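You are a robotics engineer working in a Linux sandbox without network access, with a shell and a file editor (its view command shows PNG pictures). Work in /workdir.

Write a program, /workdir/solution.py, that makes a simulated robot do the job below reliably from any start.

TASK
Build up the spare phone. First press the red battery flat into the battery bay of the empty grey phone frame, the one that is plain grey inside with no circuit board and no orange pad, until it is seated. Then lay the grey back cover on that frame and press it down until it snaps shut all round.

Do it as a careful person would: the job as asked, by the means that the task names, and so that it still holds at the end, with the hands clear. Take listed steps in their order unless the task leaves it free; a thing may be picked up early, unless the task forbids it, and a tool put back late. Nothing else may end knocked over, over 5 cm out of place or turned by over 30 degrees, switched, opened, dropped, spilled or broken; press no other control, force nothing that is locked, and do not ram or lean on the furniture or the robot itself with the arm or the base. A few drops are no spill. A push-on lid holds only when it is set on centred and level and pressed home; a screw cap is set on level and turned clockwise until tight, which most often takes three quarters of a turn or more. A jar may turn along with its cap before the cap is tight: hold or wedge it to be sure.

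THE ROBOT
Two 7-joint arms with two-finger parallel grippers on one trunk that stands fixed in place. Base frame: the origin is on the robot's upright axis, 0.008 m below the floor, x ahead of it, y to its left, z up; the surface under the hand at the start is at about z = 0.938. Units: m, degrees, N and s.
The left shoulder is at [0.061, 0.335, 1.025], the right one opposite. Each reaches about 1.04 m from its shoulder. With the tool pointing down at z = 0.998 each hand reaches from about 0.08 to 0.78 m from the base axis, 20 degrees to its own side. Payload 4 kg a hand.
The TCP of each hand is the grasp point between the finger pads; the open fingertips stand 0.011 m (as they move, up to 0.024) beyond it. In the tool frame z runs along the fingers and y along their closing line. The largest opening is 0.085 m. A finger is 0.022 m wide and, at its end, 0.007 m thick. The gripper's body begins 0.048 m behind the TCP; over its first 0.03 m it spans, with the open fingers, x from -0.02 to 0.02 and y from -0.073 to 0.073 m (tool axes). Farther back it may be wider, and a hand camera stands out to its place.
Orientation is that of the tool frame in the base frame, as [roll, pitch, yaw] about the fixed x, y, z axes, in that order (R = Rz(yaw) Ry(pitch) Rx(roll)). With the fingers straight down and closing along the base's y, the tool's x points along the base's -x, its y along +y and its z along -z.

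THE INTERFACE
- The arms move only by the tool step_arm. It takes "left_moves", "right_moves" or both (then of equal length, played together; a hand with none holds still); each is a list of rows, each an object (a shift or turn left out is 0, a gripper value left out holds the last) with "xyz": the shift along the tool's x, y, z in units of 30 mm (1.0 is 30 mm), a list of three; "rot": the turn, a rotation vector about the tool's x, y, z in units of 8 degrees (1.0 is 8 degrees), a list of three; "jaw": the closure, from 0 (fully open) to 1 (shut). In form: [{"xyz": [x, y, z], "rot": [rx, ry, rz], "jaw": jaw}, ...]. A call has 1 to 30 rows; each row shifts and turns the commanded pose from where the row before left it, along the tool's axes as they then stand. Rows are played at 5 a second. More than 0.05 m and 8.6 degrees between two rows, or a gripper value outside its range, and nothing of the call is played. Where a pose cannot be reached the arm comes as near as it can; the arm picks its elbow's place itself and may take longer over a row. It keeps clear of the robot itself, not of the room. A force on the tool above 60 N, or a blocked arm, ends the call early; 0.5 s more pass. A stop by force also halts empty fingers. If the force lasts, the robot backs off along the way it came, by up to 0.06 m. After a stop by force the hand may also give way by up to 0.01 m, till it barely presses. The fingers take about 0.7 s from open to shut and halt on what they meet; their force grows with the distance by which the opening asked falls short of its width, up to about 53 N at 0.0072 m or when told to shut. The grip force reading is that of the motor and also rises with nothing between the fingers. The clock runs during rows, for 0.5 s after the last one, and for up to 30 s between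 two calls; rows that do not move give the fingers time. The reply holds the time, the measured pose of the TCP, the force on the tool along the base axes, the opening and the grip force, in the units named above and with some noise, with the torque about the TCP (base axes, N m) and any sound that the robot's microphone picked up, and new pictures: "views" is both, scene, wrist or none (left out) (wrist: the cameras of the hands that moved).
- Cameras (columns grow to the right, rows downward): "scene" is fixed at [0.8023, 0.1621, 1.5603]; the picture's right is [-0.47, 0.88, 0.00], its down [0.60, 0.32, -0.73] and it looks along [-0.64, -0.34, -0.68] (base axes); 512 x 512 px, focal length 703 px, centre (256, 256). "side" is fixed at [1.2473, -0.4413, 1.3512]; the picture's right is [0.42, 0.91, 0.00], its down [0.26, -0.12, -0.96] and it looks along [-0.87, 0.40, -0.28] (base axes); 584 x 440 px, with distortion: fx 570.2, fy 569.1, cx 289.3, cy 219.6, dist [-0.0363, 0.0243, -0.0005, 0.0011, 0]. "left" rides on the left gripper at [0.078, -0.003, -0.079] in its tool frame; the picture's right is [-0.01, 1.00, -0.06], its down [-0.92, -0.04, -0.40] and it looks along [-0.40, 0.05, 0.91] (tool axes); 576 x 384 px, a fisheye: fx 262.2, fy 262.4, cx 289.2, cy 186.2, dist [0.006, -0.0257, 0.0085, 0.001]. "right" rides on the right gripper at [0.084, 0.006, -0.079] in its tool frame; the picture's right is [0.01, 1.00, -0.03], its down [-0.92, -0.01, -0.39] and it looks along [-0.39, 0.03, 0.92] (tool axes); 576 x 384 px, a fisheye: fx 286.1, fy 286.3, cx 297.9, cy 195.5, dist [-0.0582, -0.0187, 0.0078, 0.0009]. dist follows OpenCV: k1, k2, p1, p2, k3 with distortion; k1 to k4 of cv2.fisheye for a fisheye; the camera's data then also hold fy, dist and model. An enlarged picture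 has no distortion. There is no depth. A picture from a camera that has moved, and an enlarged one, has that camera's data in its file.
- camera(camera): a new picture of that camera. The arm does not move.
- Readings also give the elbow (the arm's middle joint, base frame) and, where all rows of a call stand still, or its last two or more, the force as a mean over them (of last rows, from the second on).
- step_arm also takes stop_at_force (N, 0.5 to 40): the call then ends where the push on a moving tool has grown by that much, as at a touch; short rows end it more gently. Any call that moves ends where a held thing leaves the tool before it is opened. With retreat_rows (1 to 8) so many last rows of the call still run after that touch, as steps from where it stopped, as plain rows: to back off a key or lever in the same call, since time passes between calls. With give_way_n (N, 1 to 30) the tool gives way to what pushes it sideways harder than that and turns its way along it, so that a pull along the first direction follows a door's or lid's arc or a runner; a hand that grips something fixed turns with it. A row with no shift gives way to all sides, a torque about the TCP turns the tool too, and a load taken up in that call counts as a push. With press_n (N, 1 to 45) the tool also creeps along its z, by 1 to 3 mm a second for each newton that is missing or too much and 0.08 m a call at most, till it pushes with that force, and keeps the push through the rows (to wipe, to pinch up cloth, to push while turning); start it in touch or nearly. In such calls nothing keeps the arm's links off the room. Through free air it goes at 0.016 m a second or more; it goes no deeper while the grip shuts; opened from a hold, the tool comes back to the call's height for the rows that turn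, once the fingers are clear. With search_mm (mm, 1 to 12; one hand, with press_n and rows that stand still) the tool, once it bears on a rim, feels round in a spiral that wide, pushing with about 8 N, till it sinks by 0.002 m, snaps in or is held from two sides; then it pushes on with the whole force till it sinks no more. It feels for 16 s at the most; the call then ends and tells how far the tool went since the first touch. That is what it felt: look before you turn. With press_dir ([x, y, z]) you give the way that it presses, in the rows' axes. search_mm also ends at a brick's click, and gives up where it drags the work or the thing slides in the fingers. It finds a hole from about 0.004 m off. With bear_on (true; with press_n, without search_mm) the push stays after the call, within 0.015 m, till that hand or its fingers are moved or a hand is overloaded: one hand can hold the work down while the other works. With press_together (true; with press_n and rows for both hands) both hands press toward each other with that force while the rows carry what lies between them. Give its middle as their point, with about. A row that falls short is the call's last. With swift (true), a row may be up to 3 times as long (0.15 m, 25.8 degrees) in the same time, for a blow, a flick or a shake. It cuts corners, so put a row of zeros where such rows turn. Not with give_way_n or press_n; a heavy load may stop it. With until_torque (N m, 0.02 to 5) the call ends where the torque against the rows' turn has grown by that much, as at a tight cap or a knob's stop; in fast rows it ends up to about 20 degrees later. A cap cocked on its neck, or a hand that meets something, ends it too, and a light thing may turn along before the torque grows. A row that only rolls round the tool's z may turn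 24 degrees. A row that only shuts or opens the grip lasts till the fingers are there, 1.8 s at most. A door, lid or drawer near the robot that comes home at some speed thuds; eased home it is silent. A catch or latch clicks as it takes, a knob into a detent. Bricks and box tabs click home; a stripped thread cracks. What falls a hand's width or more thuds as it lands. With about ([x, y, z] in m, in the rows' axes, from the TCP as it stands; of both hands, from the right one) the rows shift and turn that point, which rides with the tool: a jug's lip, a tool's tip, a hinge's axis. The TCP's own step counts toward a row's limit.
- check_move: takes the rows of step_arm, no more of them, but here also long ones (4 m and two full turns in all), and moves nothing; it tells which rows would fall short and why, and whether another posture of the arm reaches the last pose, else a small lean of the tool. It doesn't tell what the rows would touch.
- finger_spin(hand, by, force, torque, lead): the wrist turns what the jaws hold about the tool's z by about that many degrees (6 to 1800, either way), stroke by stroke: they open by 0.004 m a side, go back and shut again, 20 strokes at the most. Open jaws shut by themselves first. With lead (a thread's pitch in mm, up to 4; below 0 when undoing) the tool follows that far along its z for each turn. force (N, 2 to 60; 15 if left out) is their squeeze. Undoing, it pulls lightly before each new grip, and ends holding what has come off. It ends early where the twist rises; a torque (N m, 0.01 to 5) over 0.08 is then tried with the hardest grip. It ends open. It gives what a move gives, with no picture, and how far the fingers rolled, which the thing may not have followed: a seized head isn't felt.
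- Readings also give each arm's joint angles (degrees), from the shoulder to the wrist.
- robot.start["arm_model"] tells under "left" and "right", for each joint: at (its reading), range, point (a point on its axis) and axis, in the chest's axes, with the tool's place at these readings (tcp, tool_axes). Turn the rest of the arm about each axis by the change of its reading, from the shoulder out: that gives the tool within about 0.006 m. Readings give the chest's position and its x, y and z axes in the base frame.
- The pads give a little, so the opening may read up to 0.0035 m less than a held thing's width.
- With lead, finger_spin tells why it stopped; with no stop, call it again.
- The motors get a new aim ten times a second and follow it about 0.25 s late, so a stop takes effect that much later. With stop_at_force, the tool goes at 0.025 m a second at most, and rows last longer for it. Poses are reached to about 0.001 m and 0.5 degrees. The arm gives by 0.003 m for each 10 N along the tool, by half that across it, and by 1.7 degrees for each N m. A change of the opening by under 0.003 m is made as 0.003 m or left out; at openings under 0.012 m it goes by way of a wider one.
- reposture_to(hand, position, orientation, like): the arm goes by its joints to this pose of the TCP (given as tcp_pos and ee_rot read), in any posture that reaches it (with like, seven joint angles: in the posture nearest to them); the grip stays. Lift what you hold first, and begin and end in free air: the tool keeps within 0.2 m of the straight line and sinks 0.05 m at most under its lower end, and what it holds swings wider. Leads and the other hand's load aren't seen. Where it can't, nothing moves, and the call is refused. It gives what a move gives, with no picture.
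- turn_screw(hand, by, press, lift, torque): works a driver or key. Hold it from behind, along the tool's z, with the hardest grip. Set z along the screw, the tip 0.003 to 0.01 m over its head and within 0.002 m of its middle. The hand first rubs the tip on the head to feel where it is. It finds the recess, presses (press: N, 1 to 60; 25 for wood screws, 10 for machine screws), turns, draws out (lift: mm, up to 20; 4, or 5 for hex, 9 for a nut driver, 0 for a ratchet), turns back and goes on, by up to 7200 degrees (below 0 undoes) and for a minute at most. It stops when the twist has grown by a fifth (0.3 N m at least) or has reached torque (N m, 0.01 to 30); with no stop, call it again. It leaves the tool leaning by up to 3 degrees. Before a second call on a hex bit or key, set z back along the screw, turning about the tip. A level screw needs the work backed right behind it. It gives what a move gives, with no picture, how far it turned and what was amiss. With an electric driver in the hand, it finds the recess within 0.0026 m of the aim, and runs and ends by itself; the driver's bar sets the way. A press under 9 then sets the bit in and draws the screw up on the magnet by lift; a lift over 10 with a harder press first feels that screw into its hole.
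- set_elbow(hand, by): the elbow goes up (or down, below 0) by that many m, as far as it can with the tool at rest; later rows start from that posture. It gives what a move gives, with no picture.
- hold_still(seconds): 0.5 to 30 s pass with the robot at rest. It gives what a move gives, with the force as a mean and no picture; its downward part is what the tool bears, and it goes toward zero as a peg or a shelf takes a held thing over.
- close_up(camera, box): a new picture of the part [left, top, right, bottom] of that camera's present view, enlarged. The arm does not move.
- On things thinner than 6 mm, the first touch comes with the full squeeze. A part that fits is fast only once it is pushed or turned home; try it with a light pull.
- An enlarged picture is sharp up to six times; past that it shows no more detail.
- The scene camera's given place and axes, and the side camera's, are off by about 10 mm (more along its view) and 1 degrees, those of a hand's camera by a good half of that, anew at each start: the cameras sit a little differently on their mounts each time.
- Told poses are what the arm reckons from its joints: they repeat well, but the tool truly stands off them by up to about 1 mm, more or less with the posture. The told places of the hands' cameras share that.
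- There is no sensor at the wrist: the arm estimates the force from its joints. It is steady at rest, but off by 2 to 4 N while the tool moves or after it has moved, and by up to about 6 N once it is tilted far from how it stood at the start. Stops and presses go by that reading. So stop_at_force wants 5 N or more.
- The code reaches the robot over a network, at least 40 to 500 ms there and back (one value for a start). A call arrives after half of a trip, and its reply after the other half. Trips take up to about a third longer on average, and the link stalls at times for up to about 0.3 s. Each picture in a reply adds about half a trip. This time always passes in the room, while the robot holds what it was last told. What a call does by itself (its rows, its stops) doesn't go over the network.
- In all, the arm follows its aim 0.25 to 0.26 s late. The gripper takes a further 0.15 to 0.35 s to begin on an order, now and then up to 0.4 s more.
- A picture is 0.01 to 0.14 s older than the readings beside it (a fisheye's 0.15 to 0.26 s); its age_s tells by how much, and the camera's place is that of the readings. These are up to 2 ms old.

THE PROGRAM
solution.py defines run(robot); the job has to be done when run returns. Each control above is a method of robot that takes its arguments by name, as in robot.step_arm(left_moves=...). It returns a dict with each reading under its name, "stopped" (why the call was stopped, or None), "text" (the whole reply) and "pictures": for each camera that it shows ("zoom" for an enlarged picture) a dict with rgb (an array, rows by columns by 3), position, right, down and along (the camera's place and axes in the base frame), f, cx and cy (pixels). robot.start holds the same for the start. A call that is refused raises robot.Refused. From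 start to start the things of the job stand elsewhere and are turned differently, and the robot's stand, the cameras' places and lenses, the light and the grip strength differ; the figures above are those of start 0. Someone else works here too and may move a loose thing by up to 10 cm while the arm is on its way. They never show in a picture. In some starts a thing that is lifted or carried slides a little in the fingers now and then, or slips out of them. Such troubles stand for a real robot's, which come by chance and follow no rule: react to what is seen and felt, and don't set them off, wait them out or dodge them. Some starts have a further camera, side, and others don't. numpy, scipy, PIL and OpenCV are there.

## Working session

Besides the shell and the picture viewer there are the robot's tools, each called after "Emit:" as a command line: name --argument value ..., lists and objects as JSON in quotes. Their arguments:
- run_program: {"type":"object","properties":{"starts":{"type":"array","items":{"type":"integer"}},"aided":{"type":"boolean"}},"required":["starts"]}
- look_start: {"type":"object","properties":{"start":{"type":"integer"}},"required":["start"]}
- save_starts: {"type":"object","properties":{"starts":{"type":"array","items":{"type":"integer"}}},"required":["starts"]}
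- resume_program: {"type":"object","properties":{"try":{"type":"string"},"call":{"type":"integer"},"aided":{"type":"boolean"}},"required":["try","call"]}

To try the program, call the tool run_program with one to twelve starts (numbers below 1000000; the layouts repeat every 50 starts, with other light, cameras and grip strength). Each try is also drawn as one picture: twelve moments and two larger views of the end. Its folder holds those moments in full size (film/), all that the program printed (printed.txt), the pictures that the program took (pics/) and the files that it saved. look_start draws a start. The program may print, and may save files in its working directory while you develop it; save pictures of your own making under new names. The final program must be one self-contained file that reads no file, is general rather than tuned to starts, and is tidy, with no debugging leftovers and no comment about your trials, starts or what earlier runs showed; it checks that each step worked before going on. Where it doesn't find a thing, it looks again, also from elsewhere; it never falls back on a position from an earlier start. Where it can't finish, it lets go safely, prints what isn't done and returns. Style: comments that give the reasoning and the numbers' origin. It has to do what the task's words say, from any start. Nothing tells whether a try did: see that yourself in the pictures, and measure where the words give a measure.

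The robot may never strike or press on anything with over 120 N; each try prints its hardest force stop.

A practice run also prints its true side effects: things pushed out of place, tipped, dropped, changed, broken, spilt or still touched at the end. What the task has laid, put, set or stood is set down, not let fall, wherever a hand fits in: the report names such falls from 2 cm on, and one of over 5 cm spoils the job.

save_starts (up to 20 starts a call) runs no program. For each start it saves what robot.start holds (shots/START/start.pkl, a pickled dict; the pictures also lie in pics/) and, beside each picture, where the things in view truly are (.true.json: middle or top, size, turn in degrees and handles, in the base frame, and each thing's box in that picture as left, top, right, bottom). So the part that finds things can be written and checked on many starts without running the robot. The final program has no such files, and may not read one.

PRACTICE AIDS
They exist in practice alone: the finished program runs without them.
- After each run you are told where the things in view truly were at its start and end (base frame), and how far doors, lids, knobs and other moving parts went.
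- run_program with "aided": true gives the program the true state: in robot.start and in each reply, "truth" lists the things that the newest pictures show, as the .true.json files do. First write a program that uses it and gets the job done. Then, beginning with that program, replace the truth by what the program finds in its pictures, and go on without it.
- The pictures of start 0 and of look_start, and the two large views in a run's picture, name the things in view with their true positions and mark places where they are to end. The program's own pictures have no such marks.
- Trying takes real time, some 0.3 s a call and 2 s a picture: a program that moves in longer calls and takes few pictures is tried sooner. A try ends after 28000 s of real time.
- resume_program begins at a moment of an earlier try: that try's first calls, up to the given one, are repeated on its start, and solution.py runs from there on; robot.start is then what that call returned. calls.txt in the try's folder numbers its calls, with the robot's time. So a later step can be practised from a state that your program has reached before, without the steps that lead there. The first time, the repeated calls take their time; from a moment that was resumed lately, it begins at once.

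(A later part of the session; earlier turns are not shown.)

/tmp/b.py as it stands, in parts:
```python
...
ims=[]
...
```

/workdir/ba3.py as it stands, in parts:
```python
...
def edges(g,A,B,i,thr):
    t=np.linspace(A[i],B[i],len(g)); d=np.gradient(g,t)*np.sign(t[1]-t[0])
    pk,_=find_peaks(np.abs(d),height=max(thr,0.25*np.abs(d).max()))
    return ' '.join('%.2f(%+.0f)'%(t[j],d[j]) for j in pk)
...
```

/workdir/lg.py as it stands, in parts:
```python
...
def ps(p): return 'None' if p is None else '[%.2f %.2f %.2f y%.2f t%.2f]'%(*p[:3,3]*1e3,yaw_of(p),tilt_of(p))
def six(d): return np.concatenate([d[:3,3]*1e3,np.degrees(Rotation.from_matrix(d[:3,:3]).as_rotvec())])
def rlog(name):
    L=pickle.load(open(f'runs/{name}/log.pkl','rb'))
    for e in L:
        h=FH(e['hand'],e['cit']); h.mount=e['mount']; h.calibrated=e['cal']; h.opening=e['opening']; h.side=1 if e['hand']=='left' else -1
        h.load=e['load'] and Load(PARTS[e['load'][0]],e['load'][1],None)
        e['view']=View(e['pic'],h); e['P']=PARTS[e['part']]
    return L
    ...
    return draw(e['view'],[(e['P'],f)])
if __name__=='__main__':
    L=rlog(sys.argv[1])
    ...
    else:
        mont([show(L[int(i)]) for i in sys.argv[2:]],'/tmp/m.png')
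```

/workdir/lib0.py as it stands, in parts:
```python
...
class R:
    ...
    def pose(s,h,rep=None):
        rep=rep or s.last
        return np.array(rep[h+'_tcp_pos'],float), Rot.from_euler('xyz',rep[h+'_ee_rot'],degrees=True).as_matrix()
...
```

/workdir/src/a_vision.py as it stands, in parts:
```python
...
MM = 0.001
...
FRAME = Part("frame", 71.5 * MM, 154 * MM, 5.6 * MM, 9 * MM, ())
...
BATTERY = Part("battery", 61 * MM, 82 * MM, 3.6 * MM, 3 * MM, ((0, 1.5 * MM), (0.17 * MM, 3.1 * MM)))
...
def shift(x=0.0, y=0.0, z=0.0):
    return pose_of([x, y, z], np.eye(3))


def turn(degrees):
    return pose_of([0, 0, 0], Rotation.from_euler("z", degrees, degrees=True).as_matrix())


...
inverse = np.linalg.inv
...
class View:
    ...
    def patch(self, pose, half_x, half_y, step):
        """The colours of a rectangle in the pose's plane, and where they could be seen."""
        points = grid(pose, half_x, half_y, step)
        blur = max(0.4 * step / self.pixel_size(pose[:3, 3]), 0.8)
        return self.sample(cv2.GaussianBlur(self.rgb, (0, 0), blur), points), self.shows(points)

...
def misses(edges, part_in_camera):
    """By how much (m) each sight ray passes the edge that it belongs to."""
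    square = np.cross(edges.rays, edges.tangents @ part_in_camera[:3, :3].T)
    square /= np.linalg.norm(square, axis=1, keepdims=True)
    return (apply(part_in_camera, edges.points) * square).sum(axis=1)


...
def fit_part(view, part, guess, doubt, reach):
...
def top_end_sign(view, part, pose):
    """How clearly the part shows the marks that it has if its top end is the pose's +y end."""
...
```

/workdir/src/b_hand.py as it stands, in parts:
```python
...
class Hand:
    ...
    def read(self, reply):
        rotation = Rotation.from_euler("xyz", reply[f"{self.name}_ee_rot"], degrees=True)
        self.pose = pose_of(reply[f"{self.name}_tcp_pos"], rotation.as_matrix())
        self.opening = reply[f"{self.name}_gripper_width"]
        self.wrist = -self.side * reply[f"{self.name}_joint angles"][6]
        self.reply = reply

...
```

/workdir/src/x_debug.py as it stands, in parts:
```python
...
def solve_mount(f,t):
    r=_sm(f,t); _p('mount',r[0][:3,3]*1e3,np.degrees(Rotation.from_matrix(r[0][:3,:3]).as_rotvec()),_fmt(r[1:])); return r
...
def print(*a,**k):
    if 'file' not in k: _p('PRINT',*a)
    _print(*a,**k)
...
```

```bash
cd /workdir && python3 - <<'E'
exec(open('lg.py').read().split("if __name")[0])
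L=rlog('023_start13')
D=(10,10,10,2,2,5)
fits={i:fit_part(L[i]['view'],FRAME,L[46]['pose'] if L[i]['pose'] is None else L[i]['pose'],D,2.5*MM) for i in (45,46,47,48,54,55)}
for i,f in fits.items(): print(i,f.support,ps(f.pose),len(f.edges.points))
import itertools
for S in [(45,46,48,55),(45,46,55),(45,46,48,54,55),(46,48,54,55),(45,48,54,55),(45,46,48,54)]:
    m,p,w=solve_mount([fits[i] for i in S],0.9219)
    print(S,six(m),ps(p),w*1e3)
    for i,f in fits.items():
        f.view.hand.mount=m
        g=fit_part(f.view,FRAME,p,D,2.5*MM)
        print('    ',i,six(inverse(p)@g.pose), 'median miss %.3f'%(1e3*np.median(np.abs(misses(f.edges,inverse(f.view.camera)@p)))))
        f.view.hand.mount=np.eye(4)
E
grep -h " mount " runs/0[12]*/dbg.txt | awk '{print $NF}' | tr '\n' ' '
```

```text
45 1.0 [437.37 -56.21 925.34 y20.81 t0.64] 18
46 1.0 [438.82 -57.01 925.78 y20.90 t0.62] 18
47 1.0 [438.41 -58.75 925.43 y20.92 t0.39] 20
48 1.0 [438.47 -58.72 925.55 y20.90 t0.40] 20
54 1.0 [435.36 -57.59 925.05 y20.94 t0.57] 18
55 1.0 [437.12 -58.95 925.26 y20.87 t0.53] 20
(45, 46, 48, 55) [-0.54  0.19  3.58  0.4  -0.26 -0.06] [437.62 -57.60 921.90 y20.80 t0.00] 0.11715825708497746
     45 [-0.02  0.05  0.19 -0.04 -0.15 -0.04] median miss 0.042
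     46 [-0.07  0.01  0.21 -0.11 -0.19  0.04] median miss 0.092
     47 [ 0.1   0.03 -0.25 -0.11 -0.13  0.06] median miss 0.109
     48 [ 0.18  0.04 -0.14 -0.09 -0.11  0.05] median miss 0.117
     54 [-0.8   1.2  -0.01  0.09 -0.03  0.08] median miss 0.944
     55 [-0.12 -0.01  0.01  0.04  0.03  0.02] median miss 0.041
(45, 46, 55) [-0.31  0.4   3.76  0.49 -0.34 -0.1 ] [437.58 -57.64 921.90 y20.80 t0.00] 0.046147164154656736
     45 [ 0.    0.05  0.13 -0.06 -0.03 -0.05] median miss 0.046
     46 [-0.02  0.01 -0.    0.01 -0.17  0.04] median miss 0.024
     47 [ 0.17  0.07 -0.48 -0.07 -0.25  0.06] median miss 0.206
     48 [ 0.25  0.07 -0.37 -0.05 -0.23  0.04] median miss 0.234
     54 [-0.74  1.24 -0.04 -0.02 -0.08  0.07] median miss 0.911
     55 [-0.01  0.01 -0.1  -0.   -0.09  0.02] median miss 0.030
(45, 46, 48, 54, 55) [-0.86 -0.74  3.34  0.09 -0.23  0.13] [437.46 -57.55 921.90 y20.65 t0.00] 0.6965996650326982
     45 [-0.05 -0.05  0.14 -0.14 -0.46 -0.05] median miss 0.049
     46 [-0.06 -0.07  0.33 -0.43 -0.13  0.04] median miss 0.107
     47 [ 0.15  0.09 -0.05 -0.1   0.19  0.06] median miss 0.133
     48 [ 0.22  0.1   0.07 -0.08  0.22  0.04] median miss 0.121
     54 [-0.65  0.81 -0.13  0.42 -0.01  0.07] median miss 0.697
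     55 [ 0.   -0.05 -0.04  0.25  0.27  0.01] median miss 0.062
(46, 48, 54, 55) [-0.04 -1.81  2.71 -0.26 -0.55  0.09] [437.53 -57.32 921.90 y20.64 t0.00] 0.4189998975341752
     45 [-0.6  -0.23  0.84 -0.58 -0.54 -0.18] median miss 0.461
     46 [-0.16 -0.05  0.37 -0.55  0.31 -0.09] median miss 0.101
     47 [ 0.16  0.07  0.08  0.31  0.39 -0.08] median miss 0.085
     48 [ 0.24  0.08  0.2   0.33  0.41 -0.09] median miss 0.095
     54 [-0.88  0.16  0.47  0.64 -0.4  -0.06] median miss 0.419
     55 [ 0.13 -0.25  0.25  0.69  0.16 -0.12] median miss 0.170
(45, 48, 54, 55) [-0.33 -0.57  3.38  0.08 -0.5   0.68] [436.95 -57.43 921.90 y20.00 t0.00] 0.34104067006899064
     45 [ 0.01 -0.05  0.15 -0.09 -0.46 -0.02] median miss 0.043
     46 [ 0.07 -1.03  0.41 -0.43 -0.16  0.07] median miss 0.726
     47 [-0.07  0.13  0.03 -0.14  0.18  0.09] median miss 0.098
     48 [ 0.    0.14  0.14 -0.12  0.2   0.07] median miss 0.117
     54 [-0.5   0.16 -0.11  0.41  0.03  0.11] median miss 0.341
     55 [ 0.18 -0.34  0.02  0.21  0.28  0.05] median miss 0.253
(45, 46, 48, 54) [-1.69 -1.49  2.96 -0.15 -0.1   0.44] [437.01 -57.51 921.90 y20.39 t0.00] 0.22981110754655962
     45 [-0.08 -0.21  0.05 -0.07 -0.79 -0.03] median miss 0.081
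     46 [ 0.08 -0.08  0.71 -0.76 -0.22  0.06] median miss 0.180
     47 [ 0.6   0.21  0.39 -0.25  0.5   0.08] median miss 0.220
     48 [ 0.68  0.22  0.51 -0.23  0.53  0.06] median miss 0.230
     54 [-0.1   0.1  -0.25  0.71  0.16  0.1 ] median miss 0.108
     55 [ 0.57 -0.26  0.04  0.33  0.6   0.03] median miss 0.358
0.12) 0.14) 0.07) 0.07) 0.05) 0.06) 0.05) 0.12) 0.06) 0.04) 0.08) 0.10) 0.06) 0.11) 0.09) 0.04) 0.06) 0.07) 0.08) 0.03) 0.06) 0.08) 0.07) 0.02) 0.07) 0.14) 0.09) 0.10) 0.12) 0.04) 0.08) 0.12) 0.06) 0.03) 0.11) 0.06) 0.08) 0.08) 0.05) 0.13) 0.49) 0.13) 0.07) 0.08) 
```

```bash
cd /workdir && cat > t23.py <<'E'
exec(open('lg.py').read().split("if __name")[0])
from multiprocessing import Pool
import os
def one(n):
    out=[]
    try: L=rlog(n)
    except Exception as ex: return out
    for i,e in enumerate(L):
        if e['pose'] is None: continue
        v=e['view']; P=e['P']
        if P is FRAME:
            out.append(('F',n,i,*[top_end_sign(v,P,e['pose']@turn(a)) for a in (0,180)]))
        if P is BATTERY:
            rgb,shown=v.patch(e['pose']@shift(z=P.height),26*MM,34*MM,1*MM)
            r,g,b=np.moveaxis(rgb[shown],-1,0)
            f=fit_part(v,P,e['pose'],e['doubts'][0],2.5*MM)
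            out.append(('B',n,i,f.support,*np.percentile((r-g)/(r+0.15),[10,50,90]),*np.percentile((g-b)/(r+0.15),[10,50,90])))
    return out
if __name__=='__main__':
    runs=[r for r in sorted(os.listdir('runs')) if r>='018']
    R=sum(Pool(2).map(one,runs),[])
    pickle.dump(R,open('/tmp/t23.pkl','wb'))
    F=[r for r in R if r[0]=='F']; A=np.array([r[3:] for r in F]); print(len(A),np.percentile(A,[0,1,5,50,95,99,100],axis=0))
    for r in sorted(F,key=lambda r:-r[4])[:8]: print(r)
    B=[r for r in R if r[0]=='B']; A=np.array([r[3:] for r in B]); print(len(A),np.percentile(A,[0,1,5,50,95,99,100],axis=0))
    for r in sorted(B,key=lambda r:r[5])[:12]: print(r[:3],np.array(r[3:]))
    print()
    for r in sorted(B,key=lambda r:r[3])[:12]: print(r[:3],np.array(r[3:]))
E
time python3 t23.py
```

```text
376 [[ 1.63  0.  ]
 [ 2.27  0.  ]
 [ 2.94  0.04]
 [ 6.27  0.14]
 [11.27  0.5 ]
 [12.09  0.9 ]
 [14.32  1.03]]
('F', '023_start17', 7, 7.075591087341309, 1.0270708799362183)
('F', '023_start13', 42, 4.785288572311401, 1.0093861818313599)
('F', '023_start10', 35, 9.54654574394226, 0.9903532266616821)
('F', '022_start14', 26, 5.6964075565338135, 0.9141436219215393)
('F', '023_start13', 55, 7.941475510597229, 0.8977895975112915)
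('F', '023_start13', 10, 4.776942729949951, 0.8947953581809998)
('F', '020_start0', 12, 7.5184690952301025, 0.867442786693573)
('F', '023_start13', 15, 4.922911524772644, 0.8042716979980469)
247 [[ 0.63  0.09  0.16  0.16 -0.16 -0.12 -0.1 ]
 [ 0.7   0.1   0.23  0.29 -0.16 -0.11 -0.1 ]
 [ 0.92  0.11  0.34  0.45 -0.08 -0.07 -0.06]
 [ 1.    0.2   0.41  0.52 -0.02 -0.01 -0.  ]
 [ 1.    0.25  0.51  0.57 -0.    0.04  0.07]
 [ 1.    0.26  0.53  0.6   0.23  0.3   0.33]
 [ 1.    0.28  0.53  0.64  0.48  0.54  0.56]]
('B', '023_start9', 28) [0.66 0.15 0.16 0.16 0.44 0.5  0.55]
('B', '023_start9', 40) [0.63 0.14 0.16 0.16 0.4  0.51 0.53]
('B', '023_start9', 35) [0.67 0.15 0.16 0.17 0.48 0.54 0.56]
('B', '023_start13', 24) [ 1.    0.1   0.31  0.45 -0.03 -0.02 -0.01]
('B', '023_start13', 26) [ 1.    0.1   0.31  0.45 -0.02 -0.01 -0.  ]
('B', '023_start13', 23) [ 1.    0.1   0.31  0.45 -0.02 -0.01 -0.01]
('B', '019_start4', 10) [ 1.    0.1   0.32  0.43 -0.07 -0.06 -0.04]
('B', '022_start14', 11) [ 1.    0.11  0.32  0.43 -0.01  0.01  0.02]
('B', '023_start13', 40) [ 1.    0.11  0.33  0.44 -0.03 -0.02 -0.01]
('B', '021_start5', 14) [ 1.    0.11  0.34  0.6  -0.04 -0.01  0.03]
('B', '021_start5', 16) [ 1.    0.11  0.34  0.6  -0.04 -0.01  0.03]
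('B', '019_start0', 12) [ 1.    0.15  0.34  0.56 -0.02 -0.    0.01]

('B', '023_start9', 40) [0.63 0.14 0.16 0.16 0.4  0.51 0.53]
('B', '023_start9', 28) [0.66 0.15 0.16 0.16 0.44 0.5  0.55]
('B', '023_start9', 35) [0.67 0.15 0.16 0.17 0.48 0.54 0.56]
('B', '021_start6', 34) [ 0.73  0.21  0.4   0.54 -0.02  0.    0.02]
('B', '021_start6', 31) [ 0.74  0.21  0.4   0.53 -0.02  0.    0.02]
('B', '021_start6', 32) [ 0.74  0.21  0.4   0.54 -0.02  0.    0.02]
('B', '023_start13', 18) [ 0.78  0.21  0.47  0.53 -0.02 -0.01  0.  ]
('B', '023_start10', 33) [ 0.79  0.14  0.39  0.57 -0.08 -0.06 -0.04]
('B', '021_start6', 37) [ 0.8   0.2   0.37  0.54 -0.02 -0.    0.02]
('B', '021_start5', 1) [ 0.92  0.28  0.52  0.56 -0.02  0.01  0.02]
('B', '021_start5', 305) [ 0.92  0.26  0.47  0.54 -0.02  0.01  0.02]
('B', '021_start5', 496) [ 0.92  0.26  0.47  0.54 -0.02  0.01  0.02]
real	0m19.665s
user	0m32.403s
sys	0m4.019s
```

```bash
cd /workdir && cat > t24.py <<'E'
exec(open('lg.py').read().split("if __name")[0])
from multiprocessing import Pool
import os
def step_at(view,pose,y):
    rgb, shown = view.patch(pose @ shift(0, y*MM, 4.5 * MM), 26 * MM, 4 * MM, 0.5 * MM)
    grey = np.log(rgb.mean(axis=2) + 0.1)[:, shown.all(axis=0)]
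    if grey.shape[1] > 30 and np.mean(rgb[..., 0] > 1.25 * rgb[..., 2]) < 0.55:
        return float(np.abs(np.median(grey[2:] - grey[:-2], axis=1)).max()) / 0.1
    return np.nan
def one(n):
    out=[]
    try: L=rlog(n)
    except Exception as ex: return out
    for i,e in enumerate(L):
        v=e['view']; P=e['P']; p=e['pose']
        if P is not FRAME: continue
        if p is None:
            f=fit_part(v,P,e['guess'],e['doubts'][0],2.5*MM)
            if f.support<0.8: continue
            p=f.pose
        out.append((n,i,e['pose'] is not None,*[step_at(v,p,y) for y in (24.5,-63,-24.5,63)]))
    return out
if __name__=='__main__':
    runs=[r for r in sorted(os.listdir('runs')) if r>='018']
    R=sum(Pool(2).map(one,runs),[])
    A=np.array([r[3:] for r in R if r[2]]); print(len(A),np.nanpercentile(A,[0,1,5,50,95,99,100],axis=0),np.isnan(A).sum(0))
    for r in R:
        if not r[2]: print(r[:2],np.array(r[3:]))
    print()
    for r in sorted([r for r in R if r[2]],key=lambda r:np.nan_to_num(r[3],nan=9))[:10]: print(r[:2],np.array(r[3:]))
    L=rlog('023_start13'); ims=[]
    for i in (47,55,54):
        f=fit_part(L[i]['view'],FRAME,L[46]['pose'],(10,10,10,2,2,5),2.5*MM)
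        ims.append(np.clip(L[i]['view'].patch(f.pose@shift(z=4.5*MM),45*MM,85*MM,0.3*MM)[0]*220,0,255).astype(np.uint8))
    cv2.imwrite('/tmp/m.png',np.hstack(ims)[...,::-1])
E
time python3 t24.py
```

```text
376 [[ 1.63  0.32  0.01  0.02]
 [ 2.26  1.5   0.03  0.02]
 [ 2.96  1.87  0.05  0.04]
 [ 6.39  4.99  0.14  0.13]
 [11.31  9.47  0.43  0.71]
 [12.09 10.68  0.9   1.47]
 [14.32 14.64  1.03  2.78]] [ 11  68 148  17]
('018_start4', 7) [9.66 0.64 0.11 0.22]
('018_start4', 8) [9.34 0.53 0.1  0.19]
('018_start4', 20) [9.21 0.57 0.09 0.22]
('018_start4', 33) [8.96 0.58 0.11 0.3 ]
('018_start4', 45) [9.77 0.35 0.11 0.28]
('019_start4', 69) [2.67 0.76 4.69 3.27]
('019_start4', 89) [2.62 0.88 5.25 3.02]
('021_start5', 19) [4.13  nan  nan 0.19]
('021_start5', 26) [2.92  nan  nan 0.19]
('021_start5', 89) [3.04  nan  nan 0.19]
('021_start5', 96) [4.27  nan  nan 0.16]
('021_start5', 102) [5.21  nan  nan 0.1 ]
('021_start5', 115) [4.31  nan  nan 0.17]
('021_start5', 122) [2.91  nan  nan 0.22]
('021_start5', 157) [5.53  nan  nan 0.04]
('021_start5', 185) [3.2   nan  nan 0.24]
('021_start5', 192) [4.29  nan  nan 0.2 ]
('021_start5', 198) [5.28  nan  nan 0.07]
('021_start5', 219) [3.07  nan  nan 0.26]
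('021_start5', 282) [3.24  nan  nan 0.23]
('021_start5', 289) [4.25  nan  nan 0.2 ]
('021_start5', 295) [5.33  nan  nan 0.07]
('021_start5', 308) [4.23  nan  nan 0.2 ]
('021_start5', 315) [3.06  nan  nan 0.24]
('021_start5', 378) [3.11  nan  nan 0.26]
('021_start5', 385) [4.26  nan  nan 0.18]
('021_start5', 391) [5.28  nan  nan 0.11]
('021_start5', 398) [3.92  nan  nan 0.09]
('021_start5', 404) [4.29  nan  nan 0.2 ]
('021_start5', 411) [3.19  nan  nan 0.24]
('021_start5', 439) [5.68  nan  nan 0.05]
('021_start5', 446) [5.75  nan  nan 0.03]
('021_start5', 474) [3.06  nan  nan 0.25]
('021_start5', 481) [4.32  nan  nan 0.19]
('021_start5', 487) [5.18  nan  nan 0.04]
('021_start5', 494) [3.91  nan  nan 0.08]
('021_start5', 499) [4.23  nan  nan 0.17]
('021_start5', 506) [2.89  nan  nan 0.22]
('021_start5', 569) [2.94  nan  nan 0.21]
('021_start5', 576) [4.34  nan  nan 0.16]
('022_start14', 14) [ nan 5.88 0.1   nan]
('023_start13', 47) [0.68 6.54 0.08 0.02]
('023_start13', 48) [0.64 6.5  0.09 0.03]

('023_start10', 13) [1.63 6.62 0.05 0.07]
('018_start2', 0) [1.73 4.24 0.14 0.03]
('020_start9', 7) [ 2.1  10.02  0.26  0.05]
('022_start7', 31) [2.23 8.06  nan 0.03]
('023_start9', 7) [2.28 9.93 0.26 0.04]
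('022_start7', 0) [2.32 5.93 0.07 0.02]
('021_start6', 9) [2.48 6.9  0.11 0.06]
('018_start2', 20) [2.49 9.66  nan 0.08]
('021_start6', 17) [2.49 6.93 0.09 0.06]
('018_start3', 1) [2.55 4.76 0.13 0.05]
real	0m24.439s
user	0m37.829s
sys	0m3.755s
```

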